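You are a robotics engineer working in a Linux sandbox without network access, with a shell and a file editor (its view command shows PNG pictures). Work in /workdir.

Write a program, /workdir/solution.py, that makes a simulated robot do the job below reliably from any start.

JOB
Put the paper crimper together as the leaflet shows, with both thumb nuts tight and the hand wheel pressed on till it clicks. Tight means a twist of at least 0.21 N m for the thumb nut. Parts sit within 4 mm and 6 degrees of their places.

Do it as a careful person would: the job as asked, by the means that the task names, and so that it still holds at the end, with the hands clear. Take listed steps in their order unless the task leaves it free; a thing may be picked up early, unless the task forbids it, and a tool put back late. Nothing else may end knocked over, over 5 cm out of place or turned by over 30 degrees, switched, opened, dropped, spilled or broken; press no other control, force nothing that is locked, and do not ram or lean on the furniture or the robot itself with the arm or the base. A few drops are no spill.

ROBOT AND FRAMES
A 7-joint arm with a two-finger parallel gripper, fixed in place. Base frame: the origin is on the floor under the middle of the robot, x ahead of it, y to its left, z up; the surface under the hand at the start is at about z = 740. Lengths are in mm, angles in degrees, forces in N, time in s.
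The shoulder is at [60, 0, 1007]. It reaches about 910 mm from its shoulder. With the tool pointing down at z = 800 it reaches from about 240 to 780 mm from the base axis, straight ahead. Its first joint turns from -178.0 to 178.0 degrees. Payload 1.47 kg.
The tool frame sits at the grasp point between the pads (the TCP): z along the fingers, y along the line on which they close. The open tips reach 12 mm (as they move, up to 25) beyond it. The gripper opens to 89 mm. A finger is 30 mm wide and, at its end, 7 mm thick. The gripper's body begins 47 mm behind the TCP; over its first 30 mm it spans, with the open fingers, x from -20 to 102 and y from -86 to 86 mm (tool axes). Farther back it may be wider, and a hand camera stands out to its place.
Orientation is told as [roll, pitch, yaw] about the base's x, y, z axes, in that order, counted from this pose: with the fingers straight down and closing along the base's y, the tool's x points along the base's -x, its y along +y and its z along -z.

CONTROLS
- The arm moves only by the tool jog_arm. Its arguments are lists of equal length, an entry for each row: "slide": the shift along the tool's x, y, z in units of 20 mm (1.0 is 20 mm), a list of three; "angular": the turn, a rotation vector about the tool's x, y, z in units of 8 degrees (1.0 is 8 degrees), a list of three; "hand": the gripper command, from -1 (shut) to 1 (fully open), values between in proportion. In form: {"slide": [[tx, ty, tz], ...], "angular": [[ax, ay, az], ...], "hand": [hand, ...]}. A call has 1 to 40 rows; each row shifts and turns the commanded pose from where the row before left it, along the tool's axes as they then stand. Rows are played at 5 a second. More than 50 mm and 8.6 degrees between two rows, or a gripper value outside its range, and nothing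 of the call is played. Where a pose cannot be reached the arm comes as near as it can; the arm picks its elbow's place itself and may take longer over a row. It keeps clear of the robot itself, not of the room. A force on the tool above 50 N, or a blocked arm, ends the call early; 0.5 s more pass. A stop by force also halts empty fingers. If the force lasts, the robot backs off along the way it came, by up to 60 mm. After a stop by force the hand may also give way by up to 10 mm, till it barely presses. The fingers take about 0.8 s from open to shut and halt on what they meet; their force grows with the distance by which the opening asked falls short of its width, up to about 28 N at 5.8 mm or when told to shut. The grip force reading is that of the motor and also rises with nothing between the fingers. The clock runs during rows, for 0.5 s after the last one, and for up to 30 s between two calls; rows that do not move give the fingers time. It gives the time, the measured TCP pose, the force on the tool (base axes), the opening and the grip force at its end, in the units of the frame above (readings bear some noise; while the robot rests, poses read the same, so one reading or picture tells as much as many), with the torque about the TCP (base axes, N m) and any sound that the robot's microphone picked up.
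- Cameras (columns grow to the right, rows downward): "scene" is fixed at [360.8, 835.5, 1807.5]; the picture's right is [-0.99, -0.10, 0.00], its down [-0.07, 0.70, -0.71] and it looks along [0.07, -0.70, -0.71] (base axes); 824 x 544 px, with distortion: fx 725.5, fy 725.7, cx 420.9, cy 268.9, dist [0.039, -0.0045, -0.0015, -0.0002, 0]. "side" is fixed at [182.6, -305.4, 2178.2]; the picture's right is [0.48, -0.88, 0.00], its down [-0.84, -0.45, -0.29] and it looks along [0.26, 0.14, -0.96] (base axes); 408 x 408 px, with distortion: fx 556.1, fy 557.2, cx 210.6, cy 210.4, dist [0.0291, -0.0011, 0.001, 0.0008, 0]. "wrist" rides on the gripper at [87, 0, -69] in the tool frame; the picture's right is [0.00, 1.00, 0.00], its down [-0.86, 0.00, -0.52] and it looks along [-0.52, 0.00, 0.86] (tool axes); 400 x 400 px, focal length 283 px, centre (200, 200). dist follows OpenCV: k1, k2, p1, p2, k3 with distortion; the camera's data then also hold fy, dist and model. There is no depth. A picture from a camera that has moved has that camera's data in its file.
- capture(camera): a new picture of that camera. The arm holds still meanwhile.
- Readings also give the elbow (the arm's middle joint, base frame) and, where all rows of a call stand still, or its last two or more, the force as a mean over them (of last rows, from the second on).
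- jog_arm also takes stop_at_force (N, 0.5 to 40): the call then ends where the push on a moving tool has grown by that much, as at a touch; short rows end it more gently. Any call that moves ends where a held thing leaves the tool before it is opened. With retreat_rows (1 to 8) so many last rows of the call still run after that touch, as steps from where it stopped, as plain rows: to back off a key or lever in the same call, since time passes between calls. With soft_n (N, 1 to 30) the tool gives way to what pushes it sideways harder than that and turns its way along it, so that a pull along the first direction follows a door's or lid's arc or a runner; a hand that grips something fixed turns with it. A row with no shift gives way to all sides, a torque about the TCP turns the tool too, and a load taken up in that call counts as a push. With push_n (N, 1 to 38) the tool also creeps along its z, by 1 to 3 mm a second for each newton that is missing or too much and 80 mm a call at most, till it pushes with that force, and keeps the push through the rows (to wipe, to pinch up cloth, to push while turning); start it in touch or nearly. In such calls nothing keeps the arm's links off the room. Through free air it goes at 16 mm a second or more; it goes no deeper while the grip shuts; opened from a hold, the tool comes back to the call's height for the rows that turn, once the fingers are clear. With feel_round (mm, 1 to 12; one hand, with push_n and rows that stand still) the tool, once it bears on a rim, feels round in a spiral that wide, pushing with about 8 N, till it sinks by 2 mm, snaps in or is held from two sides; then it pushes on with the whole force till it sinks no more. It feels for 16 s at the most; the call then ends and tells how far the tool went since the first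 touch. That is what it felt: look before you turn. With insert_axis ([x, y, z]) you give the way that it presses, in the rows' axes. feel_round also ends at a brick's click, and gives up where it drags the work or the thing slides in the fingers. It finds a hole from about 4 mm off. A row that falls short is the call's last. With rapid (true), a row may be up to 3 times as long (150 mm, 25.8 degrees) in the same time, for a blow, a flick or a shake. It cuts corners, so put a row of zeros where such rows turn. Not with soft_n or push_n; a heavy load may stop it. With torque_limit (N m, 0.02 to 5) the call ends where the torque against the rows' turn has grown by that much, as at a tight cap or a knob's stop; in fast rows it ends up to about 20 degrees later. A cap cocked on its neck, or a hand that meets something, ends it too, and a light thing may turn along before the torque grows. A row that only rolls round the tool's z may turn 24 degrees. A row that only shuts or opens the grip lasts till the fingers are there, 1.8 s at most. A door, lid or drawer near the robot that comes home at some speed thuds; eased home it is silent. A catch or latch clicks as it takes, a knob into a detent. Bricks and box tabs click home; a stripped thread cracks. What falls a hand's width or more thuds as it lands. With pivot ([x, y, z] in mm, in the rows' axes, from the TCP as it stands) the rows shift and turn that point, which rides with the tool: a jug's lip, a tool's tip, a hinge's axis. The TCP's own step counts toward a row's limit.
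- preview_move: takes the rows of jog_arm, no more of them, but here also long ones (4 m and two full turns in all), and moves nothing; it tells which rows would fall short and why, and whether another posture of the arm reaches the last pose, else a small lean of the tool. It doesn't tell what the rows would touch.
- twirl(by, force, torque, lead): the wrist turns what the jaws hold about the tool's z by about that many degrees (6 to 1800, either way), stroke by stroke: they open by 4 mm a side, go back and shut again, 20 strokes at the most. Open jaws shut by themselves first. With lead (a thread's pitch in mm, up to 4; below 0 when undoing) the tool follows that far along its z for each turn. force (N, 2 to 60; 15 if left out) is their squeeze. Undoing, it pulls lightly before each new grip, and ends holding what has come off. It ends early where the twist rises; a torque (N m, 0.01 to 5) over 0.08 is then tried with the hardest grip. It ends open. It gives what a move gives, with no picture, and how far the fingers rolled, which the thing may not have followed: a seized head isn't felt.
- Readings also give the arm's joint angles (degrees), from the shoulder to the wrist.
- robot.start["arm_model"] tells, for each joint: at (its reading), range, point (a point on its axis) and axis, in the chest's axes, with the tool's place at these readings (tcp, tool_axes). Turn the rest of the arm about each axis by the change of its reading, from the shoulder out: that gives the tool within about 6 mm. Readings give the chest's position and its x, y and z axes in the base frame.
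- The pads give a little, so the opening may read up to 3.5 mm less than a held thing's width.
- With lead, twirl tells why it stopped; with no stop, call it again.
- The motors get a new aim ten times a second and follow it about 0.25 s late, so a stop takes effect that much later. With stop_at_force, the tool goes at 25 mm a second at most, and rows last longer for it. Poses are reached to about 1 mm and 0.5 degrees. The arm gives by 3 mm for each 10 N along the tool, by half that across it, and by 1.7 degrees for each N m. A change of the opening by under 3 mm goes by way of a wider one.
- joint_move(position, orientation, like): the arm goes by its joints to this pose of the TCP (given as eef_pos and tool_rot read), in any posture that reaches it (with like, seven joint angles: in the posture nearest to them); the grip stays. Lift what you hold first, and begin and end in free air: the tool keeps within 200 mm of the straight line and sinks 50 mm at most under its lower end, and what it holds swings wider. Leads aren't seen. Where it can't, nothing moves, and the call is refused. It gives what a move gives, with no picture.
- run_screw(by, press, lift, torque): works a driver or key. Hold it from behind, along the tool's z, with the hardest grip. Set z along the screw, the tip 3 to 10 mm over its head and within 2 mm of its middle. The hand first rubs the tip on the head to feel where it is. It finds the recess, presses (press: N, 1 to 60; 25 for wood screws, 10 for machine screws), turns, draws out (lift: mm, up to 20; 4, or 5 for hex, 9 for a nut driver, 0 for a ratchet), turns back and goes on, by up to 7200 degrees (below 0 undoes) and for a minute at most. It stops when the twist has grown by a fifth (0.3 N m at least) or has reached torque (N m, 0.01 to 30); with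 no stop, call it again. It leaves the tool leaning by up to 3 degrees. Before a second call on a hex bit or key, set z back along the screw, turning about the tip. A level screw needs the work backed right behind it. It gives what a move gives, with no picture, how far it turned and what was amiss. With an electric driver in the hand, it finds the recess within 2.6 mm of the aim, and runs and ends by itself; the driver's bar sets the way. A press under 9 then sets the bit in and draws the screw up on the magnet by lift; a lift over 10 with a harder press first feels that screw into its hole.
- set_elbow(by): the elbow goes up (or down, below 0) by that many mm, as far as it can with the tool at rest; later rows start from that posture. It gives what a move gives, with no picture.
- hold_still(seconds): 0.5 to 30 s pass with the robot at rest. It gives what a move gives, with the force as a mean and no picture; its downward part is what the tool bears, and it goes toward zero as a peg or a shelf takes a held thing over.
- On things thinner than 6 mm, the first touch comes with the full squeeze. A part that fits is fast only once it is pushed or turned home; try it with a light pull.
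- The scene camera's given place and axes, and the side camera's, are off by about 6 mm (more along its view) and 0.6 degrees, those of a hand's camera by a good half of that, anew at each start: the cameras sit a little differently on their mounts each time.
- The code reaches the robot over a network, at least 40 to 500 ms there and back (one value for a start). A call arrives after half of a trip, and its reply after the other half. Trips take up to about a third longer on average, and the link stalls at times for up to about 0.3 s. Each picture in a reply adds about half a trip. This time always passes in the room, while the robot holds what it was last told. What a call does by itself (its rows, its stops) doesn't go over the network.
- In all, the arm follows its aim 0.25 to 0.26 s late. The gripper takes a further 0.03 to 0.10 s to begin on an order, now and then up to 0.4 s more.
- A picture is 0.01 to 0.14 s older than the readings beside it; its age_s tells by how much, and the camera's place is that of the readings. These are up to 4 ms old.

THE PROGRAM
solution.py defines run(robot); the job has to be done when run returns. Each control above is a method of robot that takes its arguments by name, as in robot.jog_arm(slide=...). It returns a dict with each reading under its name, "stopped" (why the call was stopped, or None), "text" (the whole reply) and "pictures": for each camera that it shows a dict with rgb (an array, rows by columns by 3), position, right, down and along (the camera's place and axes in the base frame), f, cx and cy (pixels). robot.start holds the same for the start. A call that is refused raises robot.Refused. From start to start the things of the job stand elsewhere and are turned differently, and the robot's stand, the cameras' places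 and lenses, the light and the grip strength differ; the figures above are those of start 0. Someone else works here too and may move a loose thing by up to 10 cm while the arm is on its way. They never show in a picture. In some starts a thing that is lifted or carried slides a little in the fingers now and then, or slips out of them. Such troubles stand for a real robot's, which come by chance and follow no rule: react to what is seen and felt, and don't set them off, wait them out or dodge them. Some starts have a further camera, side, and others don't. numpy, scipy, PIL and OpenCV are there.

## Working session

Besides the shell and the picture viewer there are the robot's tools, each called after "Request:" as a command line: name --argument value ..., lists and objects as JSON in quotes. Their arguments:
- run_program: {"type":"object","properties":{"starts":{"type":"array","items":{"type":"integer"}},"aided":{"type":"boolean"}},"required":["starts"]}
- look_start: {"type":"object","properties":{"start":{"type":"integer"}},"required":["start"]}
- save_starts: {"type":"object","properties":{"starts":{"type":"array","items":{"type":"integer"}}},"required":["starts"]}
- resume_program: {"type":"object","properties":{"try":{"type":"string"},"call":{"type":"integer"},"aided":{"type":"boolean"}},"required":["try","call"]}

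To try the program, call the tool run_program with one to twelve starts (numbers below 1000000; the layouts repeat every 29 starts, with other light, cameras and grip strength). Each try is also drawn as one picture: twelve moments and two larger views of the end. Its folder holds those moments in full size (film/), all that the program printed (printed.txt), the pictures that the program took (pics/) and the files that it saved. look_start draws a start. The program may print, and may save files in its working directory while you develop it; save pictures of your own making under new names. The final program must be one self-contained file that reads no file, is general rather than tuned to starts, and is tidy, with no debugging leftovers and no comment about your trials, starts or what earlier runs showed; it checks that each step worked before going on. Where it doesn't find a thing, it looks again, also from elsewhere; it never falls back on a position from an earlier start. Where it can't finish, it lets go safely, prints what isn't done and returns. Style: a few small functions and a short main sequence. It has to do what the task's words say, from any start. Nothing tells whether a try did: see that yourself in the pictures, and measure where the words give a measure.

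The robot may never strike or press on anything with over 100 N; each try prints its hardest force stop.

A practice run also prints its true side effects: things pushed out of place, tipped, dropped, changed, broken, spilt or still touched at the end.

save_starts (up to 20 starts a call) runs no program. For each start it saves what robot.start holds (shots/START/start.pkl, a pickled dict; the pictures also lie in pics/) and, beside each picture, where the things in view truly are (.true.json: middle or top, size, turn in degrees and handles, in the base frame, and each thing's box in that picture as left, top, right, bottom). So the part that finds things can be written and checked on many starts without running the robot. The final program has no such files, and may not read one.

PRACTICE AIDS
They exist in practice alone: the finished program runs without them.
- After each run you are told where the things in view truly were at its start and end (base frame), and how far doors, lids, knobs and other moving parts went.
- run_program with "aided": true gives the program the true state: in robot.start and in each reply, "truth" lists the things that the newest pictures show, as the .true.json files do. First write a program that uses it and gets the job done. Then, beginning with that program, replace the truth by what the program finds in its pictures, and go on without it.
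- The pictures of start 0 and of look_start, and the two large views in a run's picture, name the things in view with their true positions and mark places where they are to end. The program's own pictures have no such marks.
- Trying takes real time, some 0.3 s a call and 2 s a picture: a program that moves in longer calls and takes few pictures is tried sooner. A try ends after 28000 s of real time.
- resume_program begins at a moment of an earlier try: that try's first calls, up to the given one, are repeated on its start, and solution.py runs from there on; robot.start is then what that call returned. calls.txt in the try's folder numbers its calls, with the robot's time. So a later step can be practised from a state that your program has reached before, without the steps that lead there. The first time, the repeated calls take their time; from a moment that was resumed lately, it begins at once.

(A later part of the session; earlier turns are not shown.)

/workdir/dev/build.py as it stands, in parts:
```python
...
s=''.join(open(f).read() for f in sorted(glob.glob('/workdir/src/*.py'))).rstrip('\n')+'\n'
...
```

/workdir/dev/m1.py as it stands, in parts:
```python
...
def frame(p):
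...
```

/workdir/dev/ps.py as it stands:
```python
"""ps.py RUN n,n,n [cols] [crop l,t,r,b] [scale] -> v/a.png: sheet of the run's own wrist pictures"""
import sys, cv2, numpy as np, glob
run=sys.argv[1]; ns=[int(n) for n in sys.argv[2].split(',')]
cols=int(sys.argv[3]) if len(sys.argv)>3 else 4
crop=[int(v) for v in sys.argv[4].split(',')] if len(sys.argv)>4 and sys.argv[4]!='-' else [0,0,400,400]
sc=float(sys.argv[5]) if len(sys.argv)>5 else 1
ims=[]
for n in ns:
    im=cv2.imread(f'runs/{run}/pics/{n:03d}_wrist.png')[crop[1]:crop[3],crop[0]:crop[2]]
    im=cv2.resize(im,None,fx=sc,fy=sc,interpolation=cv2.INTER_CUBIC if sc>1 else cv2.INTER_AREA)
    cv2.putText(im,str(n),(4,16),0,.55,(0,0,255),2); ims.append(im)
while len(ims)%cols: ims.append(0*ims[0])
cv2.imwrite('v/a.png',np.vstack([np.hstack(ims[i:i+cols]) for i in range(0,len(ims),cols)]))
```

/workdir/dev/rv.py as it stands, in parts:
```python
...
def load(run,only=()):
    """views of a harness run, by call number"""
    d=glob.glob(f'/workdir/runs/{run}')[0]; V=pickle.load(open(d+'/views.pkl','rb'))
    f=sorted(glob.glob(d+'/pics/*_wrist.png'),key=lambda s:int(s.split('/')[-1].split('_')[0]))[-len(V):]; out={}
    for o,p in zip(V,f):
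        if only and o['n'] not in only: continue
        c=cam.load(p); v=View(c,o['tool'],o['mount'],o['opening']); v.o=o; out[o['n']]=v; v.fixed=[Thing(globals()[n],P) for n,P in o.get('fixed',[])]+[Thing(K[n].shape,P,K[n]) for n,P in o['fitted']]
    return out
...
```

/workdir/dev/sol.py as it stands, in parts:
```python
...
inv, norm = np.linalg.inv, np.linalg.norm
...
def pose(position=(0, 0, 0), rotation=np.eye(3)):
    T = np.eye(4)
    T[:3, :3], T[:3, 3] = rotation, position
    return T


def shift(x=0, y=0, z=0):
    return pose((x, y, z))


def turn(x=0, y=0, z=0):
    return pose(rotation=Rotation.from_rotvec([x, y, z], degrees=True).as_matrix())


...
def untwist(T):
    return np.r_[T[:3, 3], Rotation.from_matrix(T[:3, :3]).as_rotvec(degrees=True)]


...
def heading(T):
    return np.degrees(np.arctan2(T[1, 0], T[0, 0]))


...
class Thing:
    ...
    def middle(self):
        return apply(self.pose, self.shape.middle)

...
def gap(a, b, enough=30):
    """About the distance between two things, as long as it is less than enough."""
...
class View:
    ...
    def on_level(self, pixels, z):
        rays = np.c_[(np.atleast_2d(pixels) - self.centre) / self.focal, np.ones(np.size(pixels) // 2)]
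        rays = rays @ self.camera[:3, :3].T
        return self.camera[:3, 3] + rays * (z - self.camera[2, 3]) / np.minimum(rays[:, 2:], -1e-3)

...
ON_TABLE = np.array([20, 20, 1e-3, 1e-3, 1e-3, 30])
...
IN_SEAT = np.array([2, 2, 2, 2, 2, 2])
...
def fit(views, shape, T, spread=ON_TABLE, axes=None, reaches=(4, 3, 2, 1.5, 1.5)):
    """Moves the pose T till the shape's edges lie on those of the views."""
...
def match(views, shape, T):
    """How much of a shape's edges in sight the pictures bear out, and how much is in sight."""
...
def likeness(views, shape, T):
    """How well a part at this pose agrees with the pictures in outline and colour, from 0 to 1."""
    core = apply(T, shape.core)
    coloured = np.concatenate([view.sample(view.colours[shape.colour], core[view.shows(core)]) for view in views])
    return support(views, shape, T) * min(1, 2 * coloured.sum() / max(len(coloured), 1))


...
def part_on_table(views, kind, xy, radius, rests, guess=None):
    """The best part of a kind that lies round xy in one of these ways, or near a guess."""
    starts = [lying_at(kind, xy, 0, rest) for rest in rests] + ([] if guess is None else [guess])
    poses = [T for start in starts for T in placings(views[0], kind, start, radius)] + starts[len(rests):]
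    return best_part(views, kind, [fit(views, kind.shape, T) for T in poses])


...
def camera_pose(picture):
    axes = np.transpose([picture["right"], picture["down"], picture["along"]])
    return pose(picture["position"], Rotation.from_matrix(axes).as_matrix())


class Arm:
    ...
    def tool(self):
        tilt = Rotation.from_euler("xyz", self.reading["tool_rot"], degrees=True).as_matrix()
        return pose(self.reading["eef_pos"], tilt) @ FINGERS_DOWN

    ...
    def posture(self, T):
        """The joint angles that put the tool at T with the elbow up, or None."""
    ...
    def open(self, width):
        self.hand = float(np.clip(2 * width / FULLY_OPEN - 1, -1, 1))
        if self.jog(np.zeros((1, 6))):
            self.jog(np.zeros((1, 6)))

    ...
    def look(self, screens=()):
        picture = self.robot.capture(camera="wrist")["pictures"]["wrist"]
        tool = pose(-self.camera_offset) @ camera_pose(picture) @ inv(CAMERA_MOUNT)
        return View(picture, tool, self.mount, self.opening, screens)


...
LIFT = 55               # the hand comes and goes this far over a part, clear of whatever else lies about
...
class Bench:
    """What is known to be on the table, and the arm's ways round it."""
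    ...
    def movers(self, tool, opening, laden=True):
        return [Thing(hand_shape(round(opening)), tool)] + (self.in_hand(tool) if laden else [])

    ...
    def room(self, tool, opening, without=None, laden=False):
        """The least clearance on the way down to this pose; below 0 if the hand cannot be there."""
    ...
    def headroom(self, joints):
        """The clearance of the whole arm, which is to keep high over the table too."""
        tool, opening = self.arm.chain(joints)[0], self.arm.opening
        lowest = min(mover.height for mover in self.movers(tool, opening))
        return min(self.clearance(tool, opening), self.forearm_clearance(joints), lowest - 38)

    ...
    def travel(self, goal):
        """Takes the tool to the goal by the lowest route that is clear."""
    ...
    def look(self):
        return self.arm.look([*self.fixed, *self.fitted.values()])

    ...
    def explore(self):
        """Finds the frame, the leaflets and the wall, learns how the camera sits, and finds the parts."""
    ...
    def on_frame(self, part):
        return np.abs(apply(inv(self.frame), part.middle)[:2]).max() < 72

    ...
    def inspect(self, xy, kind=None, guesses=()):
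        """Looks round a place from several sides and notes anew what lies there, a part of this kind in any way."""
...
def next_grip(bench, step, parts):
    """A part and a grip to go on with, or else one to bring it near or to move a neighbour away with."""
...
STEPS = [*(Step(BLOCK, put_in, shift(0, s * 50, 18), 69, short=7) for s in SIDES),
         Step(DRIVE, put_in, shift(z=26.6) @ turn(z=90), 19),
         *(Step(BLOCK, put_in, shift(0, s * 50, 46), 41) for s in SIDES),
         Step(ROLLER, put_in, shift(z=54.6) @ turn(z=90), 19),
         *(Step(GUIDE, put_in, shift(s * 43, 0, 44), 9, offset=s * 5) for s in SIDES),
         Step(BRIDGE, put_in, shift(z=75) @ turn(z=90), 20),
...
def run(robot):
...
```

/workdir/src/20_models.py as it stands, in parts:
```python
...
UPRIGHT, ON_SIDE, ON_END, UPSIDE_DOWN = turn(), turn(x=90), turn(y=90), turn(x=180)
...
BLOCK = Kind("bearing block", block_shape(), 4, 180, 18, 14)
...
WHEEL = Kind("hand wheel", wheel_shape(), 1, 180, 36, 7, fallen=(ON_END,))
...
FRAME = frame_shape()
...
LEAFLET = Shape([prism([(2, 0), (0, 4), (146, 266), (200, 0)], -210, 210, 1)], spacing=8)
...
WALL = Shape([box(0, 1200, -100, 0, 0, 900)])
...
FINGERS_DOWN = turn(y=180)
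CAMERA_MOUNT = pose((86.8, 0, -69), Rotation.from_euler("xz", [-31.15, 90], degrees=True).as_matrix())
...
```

View /workdir/v/a.png

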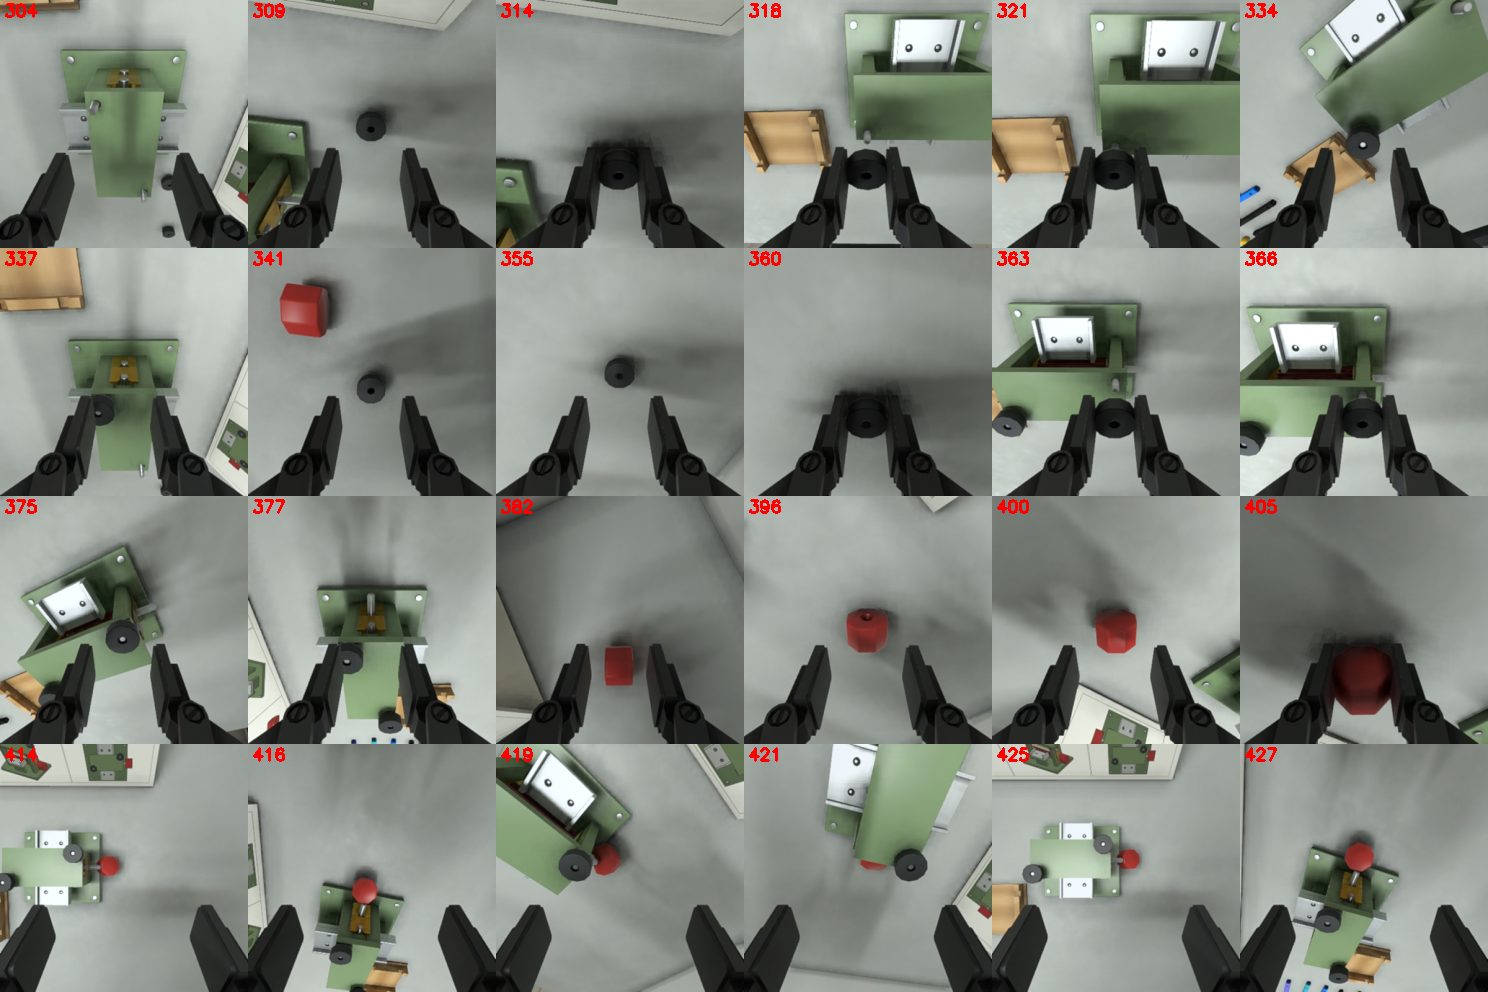

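```bash
cd /workdir; cat dev/st.py; cat dev/harness.py; cat runs/032_start610/pics/414_wrist.json; python dev/ps.py 032_start610 414,416,419,427,431,444,504,510 4 100,130,260,290 2.2
```

```text
from rv import *
class R: pass
def bench_at(run,n):
    S,model,chest=pickle.load(open(f'/workdir/runs/{run}/states.pkl','rb')); s=S[min(S,key=lambda k:abs(k-n))]
    r=R(); r.start=pickle.load(open('/workdir/shots/0/start.pkl','rb')); r.start['arm_model']=model; r.start['chest position']=chest; b=Bench(r); A=np.array
    mk=lambda n,T: Thing(K[n].shape,A(T),K[n]) if n in K else Thing(globals()[n],A(T))
    b.arm.mount,b.frame,b.wall,b.arm.hand,b.arm.aim=A(s['mount']),A(s['frame']),s['wall'],s['hand'],A(s['aim']); b.held=s['held'] and mk(*s['held']); b.surveys=1
    for k in ('fixed','rest','loose','fitted'): setattr(b,k,[mk(*t) for t in s[k]])
    b.fitted=dict(zip(STEPS,b.fitted))
    return b
def why(b,p,grips):
    for g in grips:
        T=p.pose@g.pose; m=b.movers(T,g.opening)[0]; worst=min((t for t in b.things if t is not p),key=lambda t:gap(m,t))
        print('  ',round(heading(T)),round(b.room(T,g.opening,p),1),worst.kind.name if worst.kind else b.things.index(worst),round(gap(m,worst),1),b.arm.posture(T) is not None)
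# ======== dev harness
import warnings; warnings.simplefilter('ignore', UserWarning)
import time as _time, pickle as _pickle, traceback as _tb
np.set_printoptions(suppress=True, precision=2, linewidth=220, legacy='1.25')
_LOG, _N, _BENCH, _VIEWS, _LAST, _TRUTH = [], [0], [], [], [0], [[]]
def log(*a):
    with open('log.txt', 'a') as f: print(*a, file=f)
def _p(T):
    e = Rotation.from_matrix(T[:3, :3]).as_euler('xyz', degrees=True); return np.r_[T[:3, 3], e].round(1)
_STATES = {}
_nm = lambda t: t.kind.name if t.kind else next(k for k in ('FRAME', 'WALL', 'LEAFLET', 'ROLLER_REST') if globals()[k] is t.shape)
def _snap():
    if _BENCH:
        b = _BENCH[0]; L = lambda T: None if T is None else T.tolist()
        nm = _nm
        _STATES[_N[0]] = dict(mount=L(b.arm.mount), frame=L(b.frame), wall=b.wall and float(b.wall), hand=b.arm.hand, aim=L(b.arm.aim), offset=L(b.arm.camera_offset),
            held=b.held and (nm(b.held), L(b.held.pose)), gripped=b.gripped and (None, nm(b.gripped), L(b.gripped.pose), float(b.gripped.score)), fitted=[(nm(t), L(t.pose)) for t in b.fitted.values()], width=b.width, **{k: [(nm(t), L(t.pose)) for t in getattr(b, k)] for k in ('fixed', 'rest', 'loose')})
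def restore(robot):
    s = _STATE; robot.start = dict(robot.start); robot.start.setdefault('arm_model', _MODEL); robot.start['chest position'] = _CHEST
    robot.start['pictures'] = {'wrist': dict(position=[0, 0, 0], right=[1, 0, 0], down=[0, 1, 0], along=[0, 0, 1])}
    if 'eef_pos' not in robot.start: robot.start.update(robot.hold_still(seconds=.5), pictures=robot.start['pictures'])
    b = Bench(robot); K = {k.name: k for k in KINDS}; A = np.array
    mk = lambda n, T: Thing(K[n].shape, A(T), K[n]) if n in K else Thing(globals()[n], A(T))
    b.arm.mount, b.frame, b.wall, b.arm.hand, b.arm.aim, b.arm.camera_offset = A(s['mount']), A(s['frame']), s['wall'], s['hand'], A(s['aim']), A(s['offset'])
    b.held = s['held'] and mk(*s['held'])
    b.surveys = 1
    if g := s.get('gripped'): b.gripped = mk(g[1], g[2]); b.gripped.score = g[3]
    for k in ('fixed', 'rest', 'loose', 'fitted'): setattr(b, k, [mk(*t) for t in s.get(k, [])])
    b.fitted = dict(zip(STEPS, b.fitted)); b.width = s.get('width')
    return b
class _Robot:
    def __init__(s, r): s.r = r; s.start = r.start; s.Refused = r.Refused
    def __getattr__(s, name):
        def call(**kw):
            _snap(); out = getattr(s.r, name)(**kw); _N[0] += 1
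            if name == 'capture':
                _TRUTH[0] = out.get('truth') or []
                if isinstance(_TRUTH[0], dict): _TRUTH[0] = _TRUTH[0].get('things', [])
                return out
            if name == 'jog_arm':
                d = f"{len(kw['slide'])}x{(np.sum(kw['slide'], 0) * 20).round(1)} w{(kw['hand'][-1] + 1) * 44.45:.0f} " + str({k: v for k, v in kw.items() if k not in ('slide', 'angular', 'hand')} or '')
            elif name == 'joint_move': d = f"err {(np.array(out['eef_pos']) - kw['position']).round(1)}"
            else: d = str(kw)
            known = ('time', 'eef_pos', 'tool_rot', 'force', 'wrist_torque', 'gripper_width', 'grip_force', 'joint angles', 'elbow', 'chest')
            extra = [l.split('; the commanded')[0] for l in out['text'].split('\n') if l and not l.startswith(known + ('joints allow', 'mean force'))]
            log(f"#{_N[0]} t{out['time']:.0f} {name[:5]} {d} -> {out['eef_pos']} {out['tool_rot']} F{out['force']} w{out['gripper_width']}", *extra, '' if name != 'twirl' else out['wrist_torque'])
            return out
        return call
def _wrap(owner, name, show):
    f = getattr(owner, name) if not isinstance(owner, dict) else owner[name]
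    def g(*a, **k):
        try: r = f(*a, **k)
        except (Setback, Unfinished): raise
        except Exception: log(_tb.format_exc()); raise
        s = show(r, *a, **k)
        if s is not None: log(f'   @{_N[0]} {name}', s)
        return r
    if isinstance(owner, dict): owner[name] = g
    else: setattr(owner, name, g)
def _keep(v, *a, **k):
    b = _BENCH[0]; _LAST[0] = v
    _VIEWS.append(dict(n=_N[0], truth=_TRUTH[0], fixed=[(_nm(t), t.pose) for t in b.fixed], tool=v.tool, mount=v.mount, opening=v.opening, frame=b.frame, f=v.focal,
                       held=b.held and (b.held.kind.name, b.held.pose), fitted=[(t.kind.name, t.pose) for t in b.fitted.values()], loose=[(t.kind and t.kind.name, t.pose) for t in b.loose]))
_wrap(Bench, '__init__', lambda r, b, *a: _BENCH.append(b))
_wrap(Arm, 'look', _keep)
_wrap(Bench, 'explore', lambda r, b: f'mount {untwist(inv(CAMERA_MOUNT) @ b.arm.mount)} frame {_p(b.frame)} wall {b.wall:.0f} leaflets {[_p(t.pose)[[0,1,5]] for t in b.fixed[2:]]}')
_wrap(Bench, 'note_parts', lambda r, b, *a, **k: ' '.join(f'{t.kind.name.split()[-1]}{t.middle[:2].round().astype(int)}{t.score:.2f}{"" if t.upright else "F"}' for t in b.loose if t.kind) + f' MISSING {[k.name for k in b.missing()]}')
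_wrap(Bench, 'recheck', lambda r, b, p: f'{r} {p.kind.name} {_p(p.pose)} up {p.pose[2, 2]:.0f}' + _near(p))
def _near(p):
    t = min((t for t in _TRUTH[0] if t['name'] == p.kind.name), key=lambda t: norm(t['centre'] - p.middle), default=None)
    return f" TRUE err {(t['centre'] - p.middle).round(1)} tilt {t['tilt']}" if t else ''
def _truth(b):
    tr = [t for t in _TRUTH[0] if t['name'] == b.held.kind.name]; v = _LAST[0]
    if not tr: return ''
    t = min(tr, key=lambda t: norm(t['centre'] - v.tool[:3, 3])); return f" TRUE {apply(inv(v.tool), t['centre']).round(1)} tilt {t['tilt']}"
_wrap(Bench, 'note_hold', lambda r, b: f'{r} {b.held.kind.name} {b.held.middle} s{b.gripped.score:.2f}' + _truth(b))
_wrap(Bench, 'check_hold', lambda r, b: f'{b.held.middle}' + _truth(b))
_G = globals()
_wrap(_G, 'choose_grip', lambda r, b, p, g, l: None if l == 8 else f'{p.kind.name} {_p(p.pose)} of {len(g)} -> {r and (_p(p.pose @ r.pose @ FINGERS_DOWN), round(r.width), round(b.room(p.pose @ r.pose, r.opening, p), 1))}')
_wrap(_G, 'fetch', lambda r, b, s: f'----- holds {s.kind.name}')
_wrap(_G, 'set_down', lambda r, b, s: f'----- SETDOWN {b.loose[-1].kind.name} {_p(b.loose[-1].pose)}')
_wrap(_G, 'sits_in', lambda r, p, s: f'{r} {p.kind.name} {untwist(inv(s) @ p.pose)} s{p.score:.2f}')
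_wrap(_G, 'carry_out', lambda r, b, s: f'===== True {s.kind.name}')
_wrap(_G, 'find_stray', lambda r, v, k, spot, g: f'STRAY {k.name} spot {apply(inv(_BENCH[0].frame), spot).round()}' + (f' -> {apply(inv(_BENCH[0].frame), r.middle).round()} up {r.pose[2, 2]:.2f} s{r.score:.2f}' + _near(r) if r else ''))
_wrap(_G, 'review', lambda r, b, s: f'REVIEW {len(b.fitted)}')
_wrap(_G, 'tip_over' if 'tip_over' in _G else 'nudge', lambda r, b, p: f'TIPOVER {p.kind.name} {p not in b.loose} {untwist(inv(b.frame) @ p.pose).round()}')
def _setback(self, *a): log(f'   @{_N[0]} !!!!! SETBACK', *a)
Setback.__init__ = _setback
_run = globals().get('experiment', run)
def run(robot):
    try: _run(_Robot(robot))
    except Exception as e:
        log(_tb.format_exc()); print('ERR', repr(e)[:200])
    _snap(); _pickle.dump(_VIEWS, open('views.pkl', 'wb')); _pickle.dump((_STATES, robot.start.get('arm_model'), robot.start.get('chest position')), open('states.pkl', 'wb'))
{"position": [619.0, -181.0, 1099.7], "right": [0.0028, -1.0, 0.002], "down": [-1.0, -0.0028, 0.0033], "along": [-0.0033, -0.002, -1.0], "f": 283.2, "cx": 200.0, "cy": 200.0, "age_s": 0.044}
```

View /workdir/v/a.png

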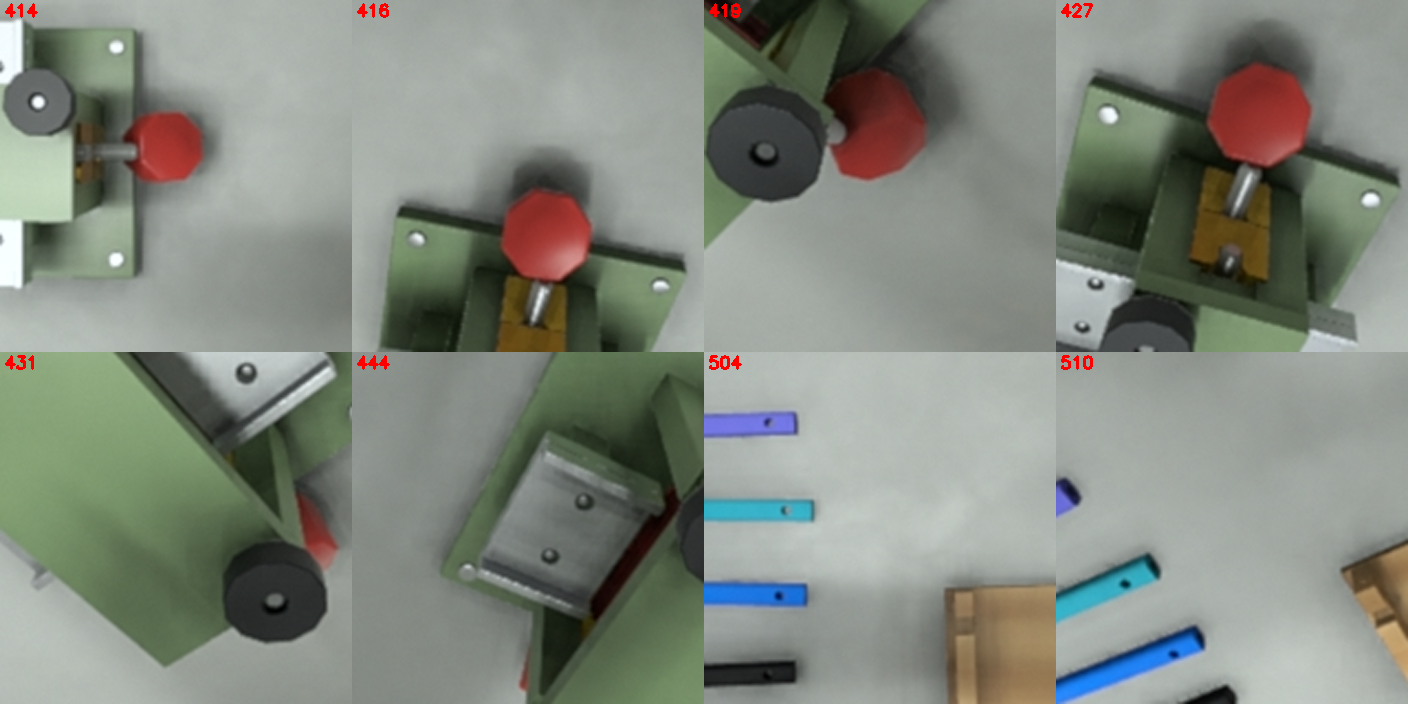

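```bash
cd /workdir; cat dev/rv.py | head -30; cat dev/build.py; cat > dev/pl.py <<'E'
"""Offline bench from the pictures of a plain run."""
import sys, json, glob, pickle, re, warnings
warnings.simplefilter('ignore')
exec(''.join(open(f).read() + '\n' for f in sorted(glob.glob('/workdir/src/*.py'))))
np.set_printoptions(suppress=True, precision=2, linewidth=200, legacy='1.25')
def pic(run, n):
    d = json.load(open(f'/workdir/runs/{run}/pics/{n:03d}_wrist.json'))
    d['rgb'] = cv2.imread(f'/workdir/runs/{run}/pics/{n:03d}_wrist.png')[..., ::-1].copy(); return d
class Fake:
    class Refused(Exception): pass
    def __init__(s, run):
        s.run = run; s.start = pickle.load(open(f'/workdir/shots/{int(run.split("start")[1]) % 29}/start.pkl', 'rb'))
        s.queue = sorted(int(re.findall(r'(\d+)_wrist.png', f)[0]) for f in glob.glob(f'/workdir/runs/{run}/pics/*_wrist.png'))[1:]
        s.now = dict(s.start, stopped=None, text='')
    def joint_move(s, position, orientation, like):
        s.now = dict(s.now, **{'eef_pos': position, 'tool_rot': orientation, 'joint angles': like}); return s.now
    def jog_arm(s, slide, angular, hand, **k):
        s.now = dict(s.now, gripper_width=(hand[-1] + 1) * 44.45); return s.now
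    def capture(s, camera): return {'pictures': {'wrist': pic(s.run, s.queue.pop(0))}}
def bench_of(run, fitted=0):
    b = Bench(Fake(run)); b.explore()
    for step in STEPS[:fitted]:
        b.fitted[step] = Thing(step.kind.shape, b.frame @ step.seat, step.kind)
    return b
def view(b, n, opening=88.9):
    b.arm.robot.queue = [n]; b.arm.reading = dict(b.arm.reading, gripper_width=opening); return b.look()
def P(T): return np.r_[T[:3, 3], Rotation.from_matrix(T[:3, :3]).as_euler('xyz', degrees=True)].round(1)
E
cat > dev/t40.py <<'E'
from pl import *
import time
b=bench_of('032_start610',11); print(P(b.frame), b.wall, [(p.kind.name,p.middle.round()) for p in b.loose])
b.loose=[]; b.arm.robot.queue=[414,416,419,421]; step=STEPS[-1]; seat=b.frame@step.seat
t=time.time(); b.inspect(np.array([619,-181.]),WHEEL,[shift(z=z)@seat for z in (0,6,14,24)]); print(time.time()-t)
p=b.loose[0]; print(p.middle,p.score,untwist(inv(b.frame)@p.pose),p.pose[:3,:3],p.height,b.on_frame(p))
part,g=next_grip(b,step,[p]); tool=p.pose@g.pose; print(P(tool@FINGERS_DOWN),g.width,g.opening,g.cost,b.room(tool,g.opening,p))
b.arm.open(g.opening); j=b.arm.posture(shift(z=LIFT)@tool); print(j,b.headroom(j),b.arm.joints,b.headroom(b.arm.joints))
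m=b.movers(shift(z=LIFT)@tool,g.opening)[0]; print(m.height,[round(gap(m,t),1) for t in b.things])
try: b.travel(shift(z=LIFT)@tool); print('ok')
except Setback as e: print(e)
E
cd dev; python t40.py
```

```text
import pickle,glob,sys
from sol import *
import cam
np.set_printoptions(suppress=True,precision=2,linewidth=200,legacy='1.25')
K={k.name:k for k in KINDS}
@cache
def load(run,only=()):
    """views of a harness run, by call number"""
    d=glob.glob(f'/workdir/runs/{run}')[0]; V=pickle.load(open(d+'/views.pkl','rb'))
    f=sorted(glob.glob(d+'/pics/*_wrist.png'),key=lambda s:int(s.split('/')[-1].split('_')[0]))[-len(V):]; out={}
    for o,p in zip(V,f):
        if only and o['n'] not in only: continue
        c=cam.load(p); v=View(c,o['tool'],o['mount'],o['opening']); v.o=o; out[o['n']]=v; v.fixed=[Thing(globals()[n],P) for n,P in o.get('fixed',[])]+[Thing(K[n].shape,P,K[n]) for n,P in o['fitted']]
    return out
def things(v):
    o=v.o; T=[Thing(K[n].shape,P,K[n]) for n,P in o['fitted']+o['loose'] if n]
    if o['held']: T.append(Thing(K[o['held'][0]].shape,v.tool@o['held'][1],K[o['held'][0]]))
    return T
def draw(v,T=(),scale=2,crop=None):
    im=cv2.resize(v.rgb,None,fx=scale,fy=scale,interpolation=cv2.INTER_CUBIC)
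    for t in T:
        try: _,uv,_,_=v.edges(t.shape,t.pose)
        except ValueError: continue
        for p in uv: cv2.circle(im,tuple(np.round(((p+.5)*scale-.5)).astype(int)),0 if scale<3 else 1,(255,0,255),-1)
    if crop: im=im[int(crop[1]*scale):int(crop[3]*scale),int(crop[0]*scale):int(crop[2]*scale)]
    return im
if __name__=='__main__':
    V=load(sys.argv[1]); ns=[int(a) for a in sys.argv[2].split(',')]; scale=float(sys.argv[3]) if len(sys.argv)>3 else 1
    crop=[int(a) for a in sys.argv[4].split(',')] if len(sys.argv)>4 and sys.argv[4]!='-' else None
    ims=[]
import glob,sys
s=''.join(open(f).read() for f in sorted(glob.glob('/workdir/src/*.py'))).rstrip('\n')+'\n'
open('/workdir/dev/sol.py','w').write(s)
for extra in sys.argv[1:]: s+='\n\n'+open(f'/workdir/dev/{extra}.py').read()
open('/workdir/solution.py','w').write(s)
[619.1 -58.8 740.   -0.   -0.    0.1] -495.8113953289211 [('drive roller', array([491., 101., 761.])), ('bearing block', array([690.,  96., 754.])), ('bearing block', array([739., -10., 754.])), ('bearing block', array([374.,  28., 754.])), ('top roller', array([555., 113., 761.])), ('bridge plate', array([ 599., -227.,  750.])), ('paper guide', array([462., -21., 748.])), ('thumb nut', array([ 698., -197.,  748.])), ('thumb nut', array([ 718., -356.,  748.])), ('bearing block', array([ 421., -200.,  754.])), ('hand wheel', array([ 800., -329.,  758.])), ('paper guide', array([ 325., -221.,  748.]))]
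9.23577356338501
[ 622.42 -149.66  761.01] 0.7790928957685064 [   4.29 -106.23   11.71  -47.97   44.35   84.01] [[-0.02 -1.   -0.06]
 [ 0.52 -0.06  0.85]
 [-0.86 -0.01  0.52]] 1.2026161510812017 False
[ 623.  -162.6  777.8    1.    52.   -85.8] 35.29219814193118 49.29219814193118 14.945488815788991 11.83933204314151
[ -32.34   56.93    0.     61.75   40.25   95.99 -134.75] 11.831159783929166 [ -12.9    21.27    0.     98.73   -0.     59.99 -109.89] 14
66.63659073340818 [4.1, 30, 30, 30, 30, 18.5, 30, 30, 24.2, 30, 16.1, 22.1, 30, 30, 6.2, 30, 11.8]
the arm has no clear way
```

```bash
cd /workdir/dev; cat > t41.py <<'E'
from pl import *
import os
def alikes(kind,T):
    m=kind.shape.middle
    return [T@pose(m)@turn(y=a)@pose(-m) for a in range(0,360,90 if kind is BLOCK else 180)]
def show(tag,views,kind,T,spread):
    out=[]
    for A in alikes(kind,T):
        F=fit(views,kind.shape,A,spread); s=likeness(views,kind.shape,F); out.append((s,(s-.3)*match(views,kind.shape,F)[1]))
    print(tag,' '.join(f'{s:.2f}/{e:.0f}' for s,e in out), 'best',np.argmax([o[1] for o in out]),np.argmax([o[0] for o in out]),flush=True)
def cached(run):
    f=f'/workdir/v/{run}.pkl'; b=Bench(Fake(run))
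    if not os.path.exists(f):
        b.explore(); pickle.dump((b.arm.mount,b.frame,b.wall,[t.pose for t in b.fixed]),open(f,'wb'))
    b=Bench(Fake(run)); b.arm.mount,b.frame,b.wall,F=pickle.load(open(f,'rb')); b.fixed=[Thing(s,T) for s,T in zip((FRAME,WALL,LEAFLET,LEAFLET),F)]; b.surveys=1
    return b
def seat_views(b,run):
    Q=list(b.arm.robot.queue); out=[]
    for prev,n in pairwise(Q):
        d=json.load(open(f'/workdir/runs/{run}/pics/{n:03d}_wrist.json')); T=inv(b.frame)@camera_pose(d)@inv(CAMERA_MOUNT)
        if abs(T[2,3]-150)<4 and abs(abs(heading(T))-90)<3 and abs(T[0,3])<4: out.append((prev,n,round(T[1,3])))
    return out
if __name__=='__main__':
  for st in map(int,sys.argv[1:]):
    run=f'032_start{st}'; b=cached(run); S=seat_views(b,run)
    if st==606:
        V=[view(b,n) for n in (481,484,487,490)]; p=part_on_table(V,BLOCK,V[0].on_level((207,195),754)[0,:2],20,(UPSIDE_DOWN,)); show('606 upside down on table',V,BLOCK,p.pose,ON_TABLE)
        for v in V: show('  single',[v],BLOCK,p.pose,ON_TABLE)
    for i,(a,c,y) in zip((0,1,3,4),[s for s in S if abs(abs(s[2])-70)<5]):
        b.fitted={s:Thing(s.kind.shape,b.frame@s.seat,s.kind) for s in STEPS[:i]}
        show(f'{st} step{i} {a},{c},{y}',[view(b,a,26),view(b,c,26)],BLOCK,b.frame@STEPS[i].seat,IN_SEAT)
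E
(python t41.py 606 604 605 607 608 609 > /tmp/a.txt 2>&1 & python t41.py 610 611 612 613 614 615 > /tmp/b.txt 2>&1; wait); cat /tmp/a.txt /tmp/b.txt
```

```text
606 upside down on table 0.79/261 0.58/191 0.59/199 0.58/192 best 0 0
  single 0.87/51 0.71/56 0.64/44 0.71/56 best 3 0
  single 0.89/86 0.64/59 0.63/60 0.64/63 best 0 0
  single 0.79/74 0.56/46 0.58/53 0.50/39 best 0 0
  single 0.78/71 0.52/41 0.66/66 0.54/40 best 0 0
606 step0 80,82,70 0.79/98 0.61/58 0.73/69 0.62/60 best 0 0
606 step1 109,111,-70 0.80/97 0.62/61 0.71/68 0.64/62 best 0 0
606 step3 373,375,70 0.86/128 0.59/65 0.73/73 0.61/71 best 0 0
606 step4 557,559,-70 0.48/42 0.67/81 0.86/88 0.68/83 best 2 2
604 step0 68,70,69 0.81/98 0.61/60 0.72/64 0.62/61 best 0 0
604 step1 96,98,-71 0.87/114 0.68/71 0.77/75 0.69/72 best 0 0
604 step3 149,151,69 0.81/123 0.60/69 0.71/72 0.61/71 best 0 0
604 step4 189,191,-71 0.83/117 0.61/69 0.70/69 0.63/71 best 0 0
605 step0 48,51,70 0.82/98 0.63/61 0.77/73 0.64/63 best 0 0
605 step1 97,100,-70 0.86/111 0.64/64 0.77/76 0.66/67 best 0 0
605 step3 153,155,70 0.82/115 0.58/61 0.69/65 0.59/63 best 0 0
605 step4 215,217,-70 0.86/124 0.59/65 0.73/75 0.61/67 best 0 0
607 step0 46,48,70 0.78/96 0.64/62 0.73/70 0.65/64 best 0 0
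607 step1 74,76,-70 0.84/99 0.63/64 0.70/58 0.65/65 best 0 0
607 step3 130,132,70 0.79/113 0.57/62 0.68/69 0.58/62 best 0 0
607 step4 172,174,-69 0.81/113 0.59/68 0.68/67 0.61/70 best 0 0
608 step0 47,49,71 0.85/110 0.66/69 0.78/76 0.67/70 best 0 0
608 step1 74,77,-70 0.86/104 0.67/70 0.75/68 0.68/71 best 0 0
608 step3 131,133,70 0.81/120 0.61/71 0.72/72 0.62/73 best 0 0
608 step4 172,175,-70 0.89/133 0.62/74 0.76/80 0.63/75 best 0 0
609 step0 50,53,69 0.82/96 0.68/70 0.78/73 0.70/74 best 0 0
609 step1 79,82,-71 0.85/109 0.66/69 0.75/72 0.67/69 best 0 0
609 step3 162,164,70 0.88/128 0.62/70 0.75/74 0.63/67 best 0 0
609 step4 201,204,-70 0.89/136 0.67/86 0.79/87 0.69/88 best 0 0
610 step0 48,50,69 0.76/82 0.56/47 0.68/57 0.57/49 best 0 0
610 step1 115,117,-71 0.82/97 0.61/58 0.66/58 0.61/58 best 0 0
610 step3 168,171,69 0.75/105 0.54/52 0.65/58 0.56/55 best 0 0
610 step4 193,195,-71 0.79/105 0.55/54 0.63/55 0.57/56 best 0 0
611 step0 49,51,69 0.84/104 0.63/62 0.74/67 0.64/62 best 0 0
611 step1 77,79,-70 0.84/103 0.64/63 0.73/65 0.65/65 best 0 0
611 step3 132,135,69 0.81/121 0.60/70 0.73/74 0.62/73 best 0 0
611 step4 160,162,-70 0.88/125 0.63/71 0.76/77 0.64/73 best 0 0
612 step0 47,49,69 0.83/105 0.64/64 0.76/73 0.66/68 best 0 0
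612 step1 75,77,-71 0.91/115 0.70/73 0.78/73 0.70/74 best 0 0
612 step3 130,132,70 0.84/130 0.60/70 0.71/76 0.61/71 best 0 0
612 step4 158,160,-71 0.90/125 0.67/81 0.78/78 0.70/85 best 0 0
613 step0 45,48,69 0.83/97 0.64/65 0.72/65 0.65/66 best 0 0
613 step1 74,76,-70 0.85/112 0.64/65 0.71/67 0.64/63 best 0 0
613 step3 128,130,70 0.82/116 0.61/71 0.72/71 0.62/69 best 0 0
613 step4 153,156,-70 0.86/124 0.62/73 0.76/78 0.64/76 best 0 0
614 step0 48,50,70 0.81/98 0.65/68 0.76/71 0.65/67 best 0 0
614 step1 77,79,-70 0.91/117 0.66/70 0.79/75 0.68/72 best 0 0
614 step3 173,175,70 0.85/127 0.61/67 0.73/74 0.62/67 best 0 0
614 step4 198,200,-70 0.88/137 0.63/77 0.77/88 0.64/76 best 0 0
615 step0 50,52,70 0.77/94 0.64/64 0.74/71 0.63/62 best 0 0
615 step1 83,85,-71 0.82/103 0.62/61 0.71/66 0.63/62 best 0 0
615 step3 138,140,69 0.80/116 0.57/61 0.71/75 0.58/63 best 0 0
615 step4 164,166,-71 0.84/117 0.59/68 0.70/68 0.61/71 best 0 0
```

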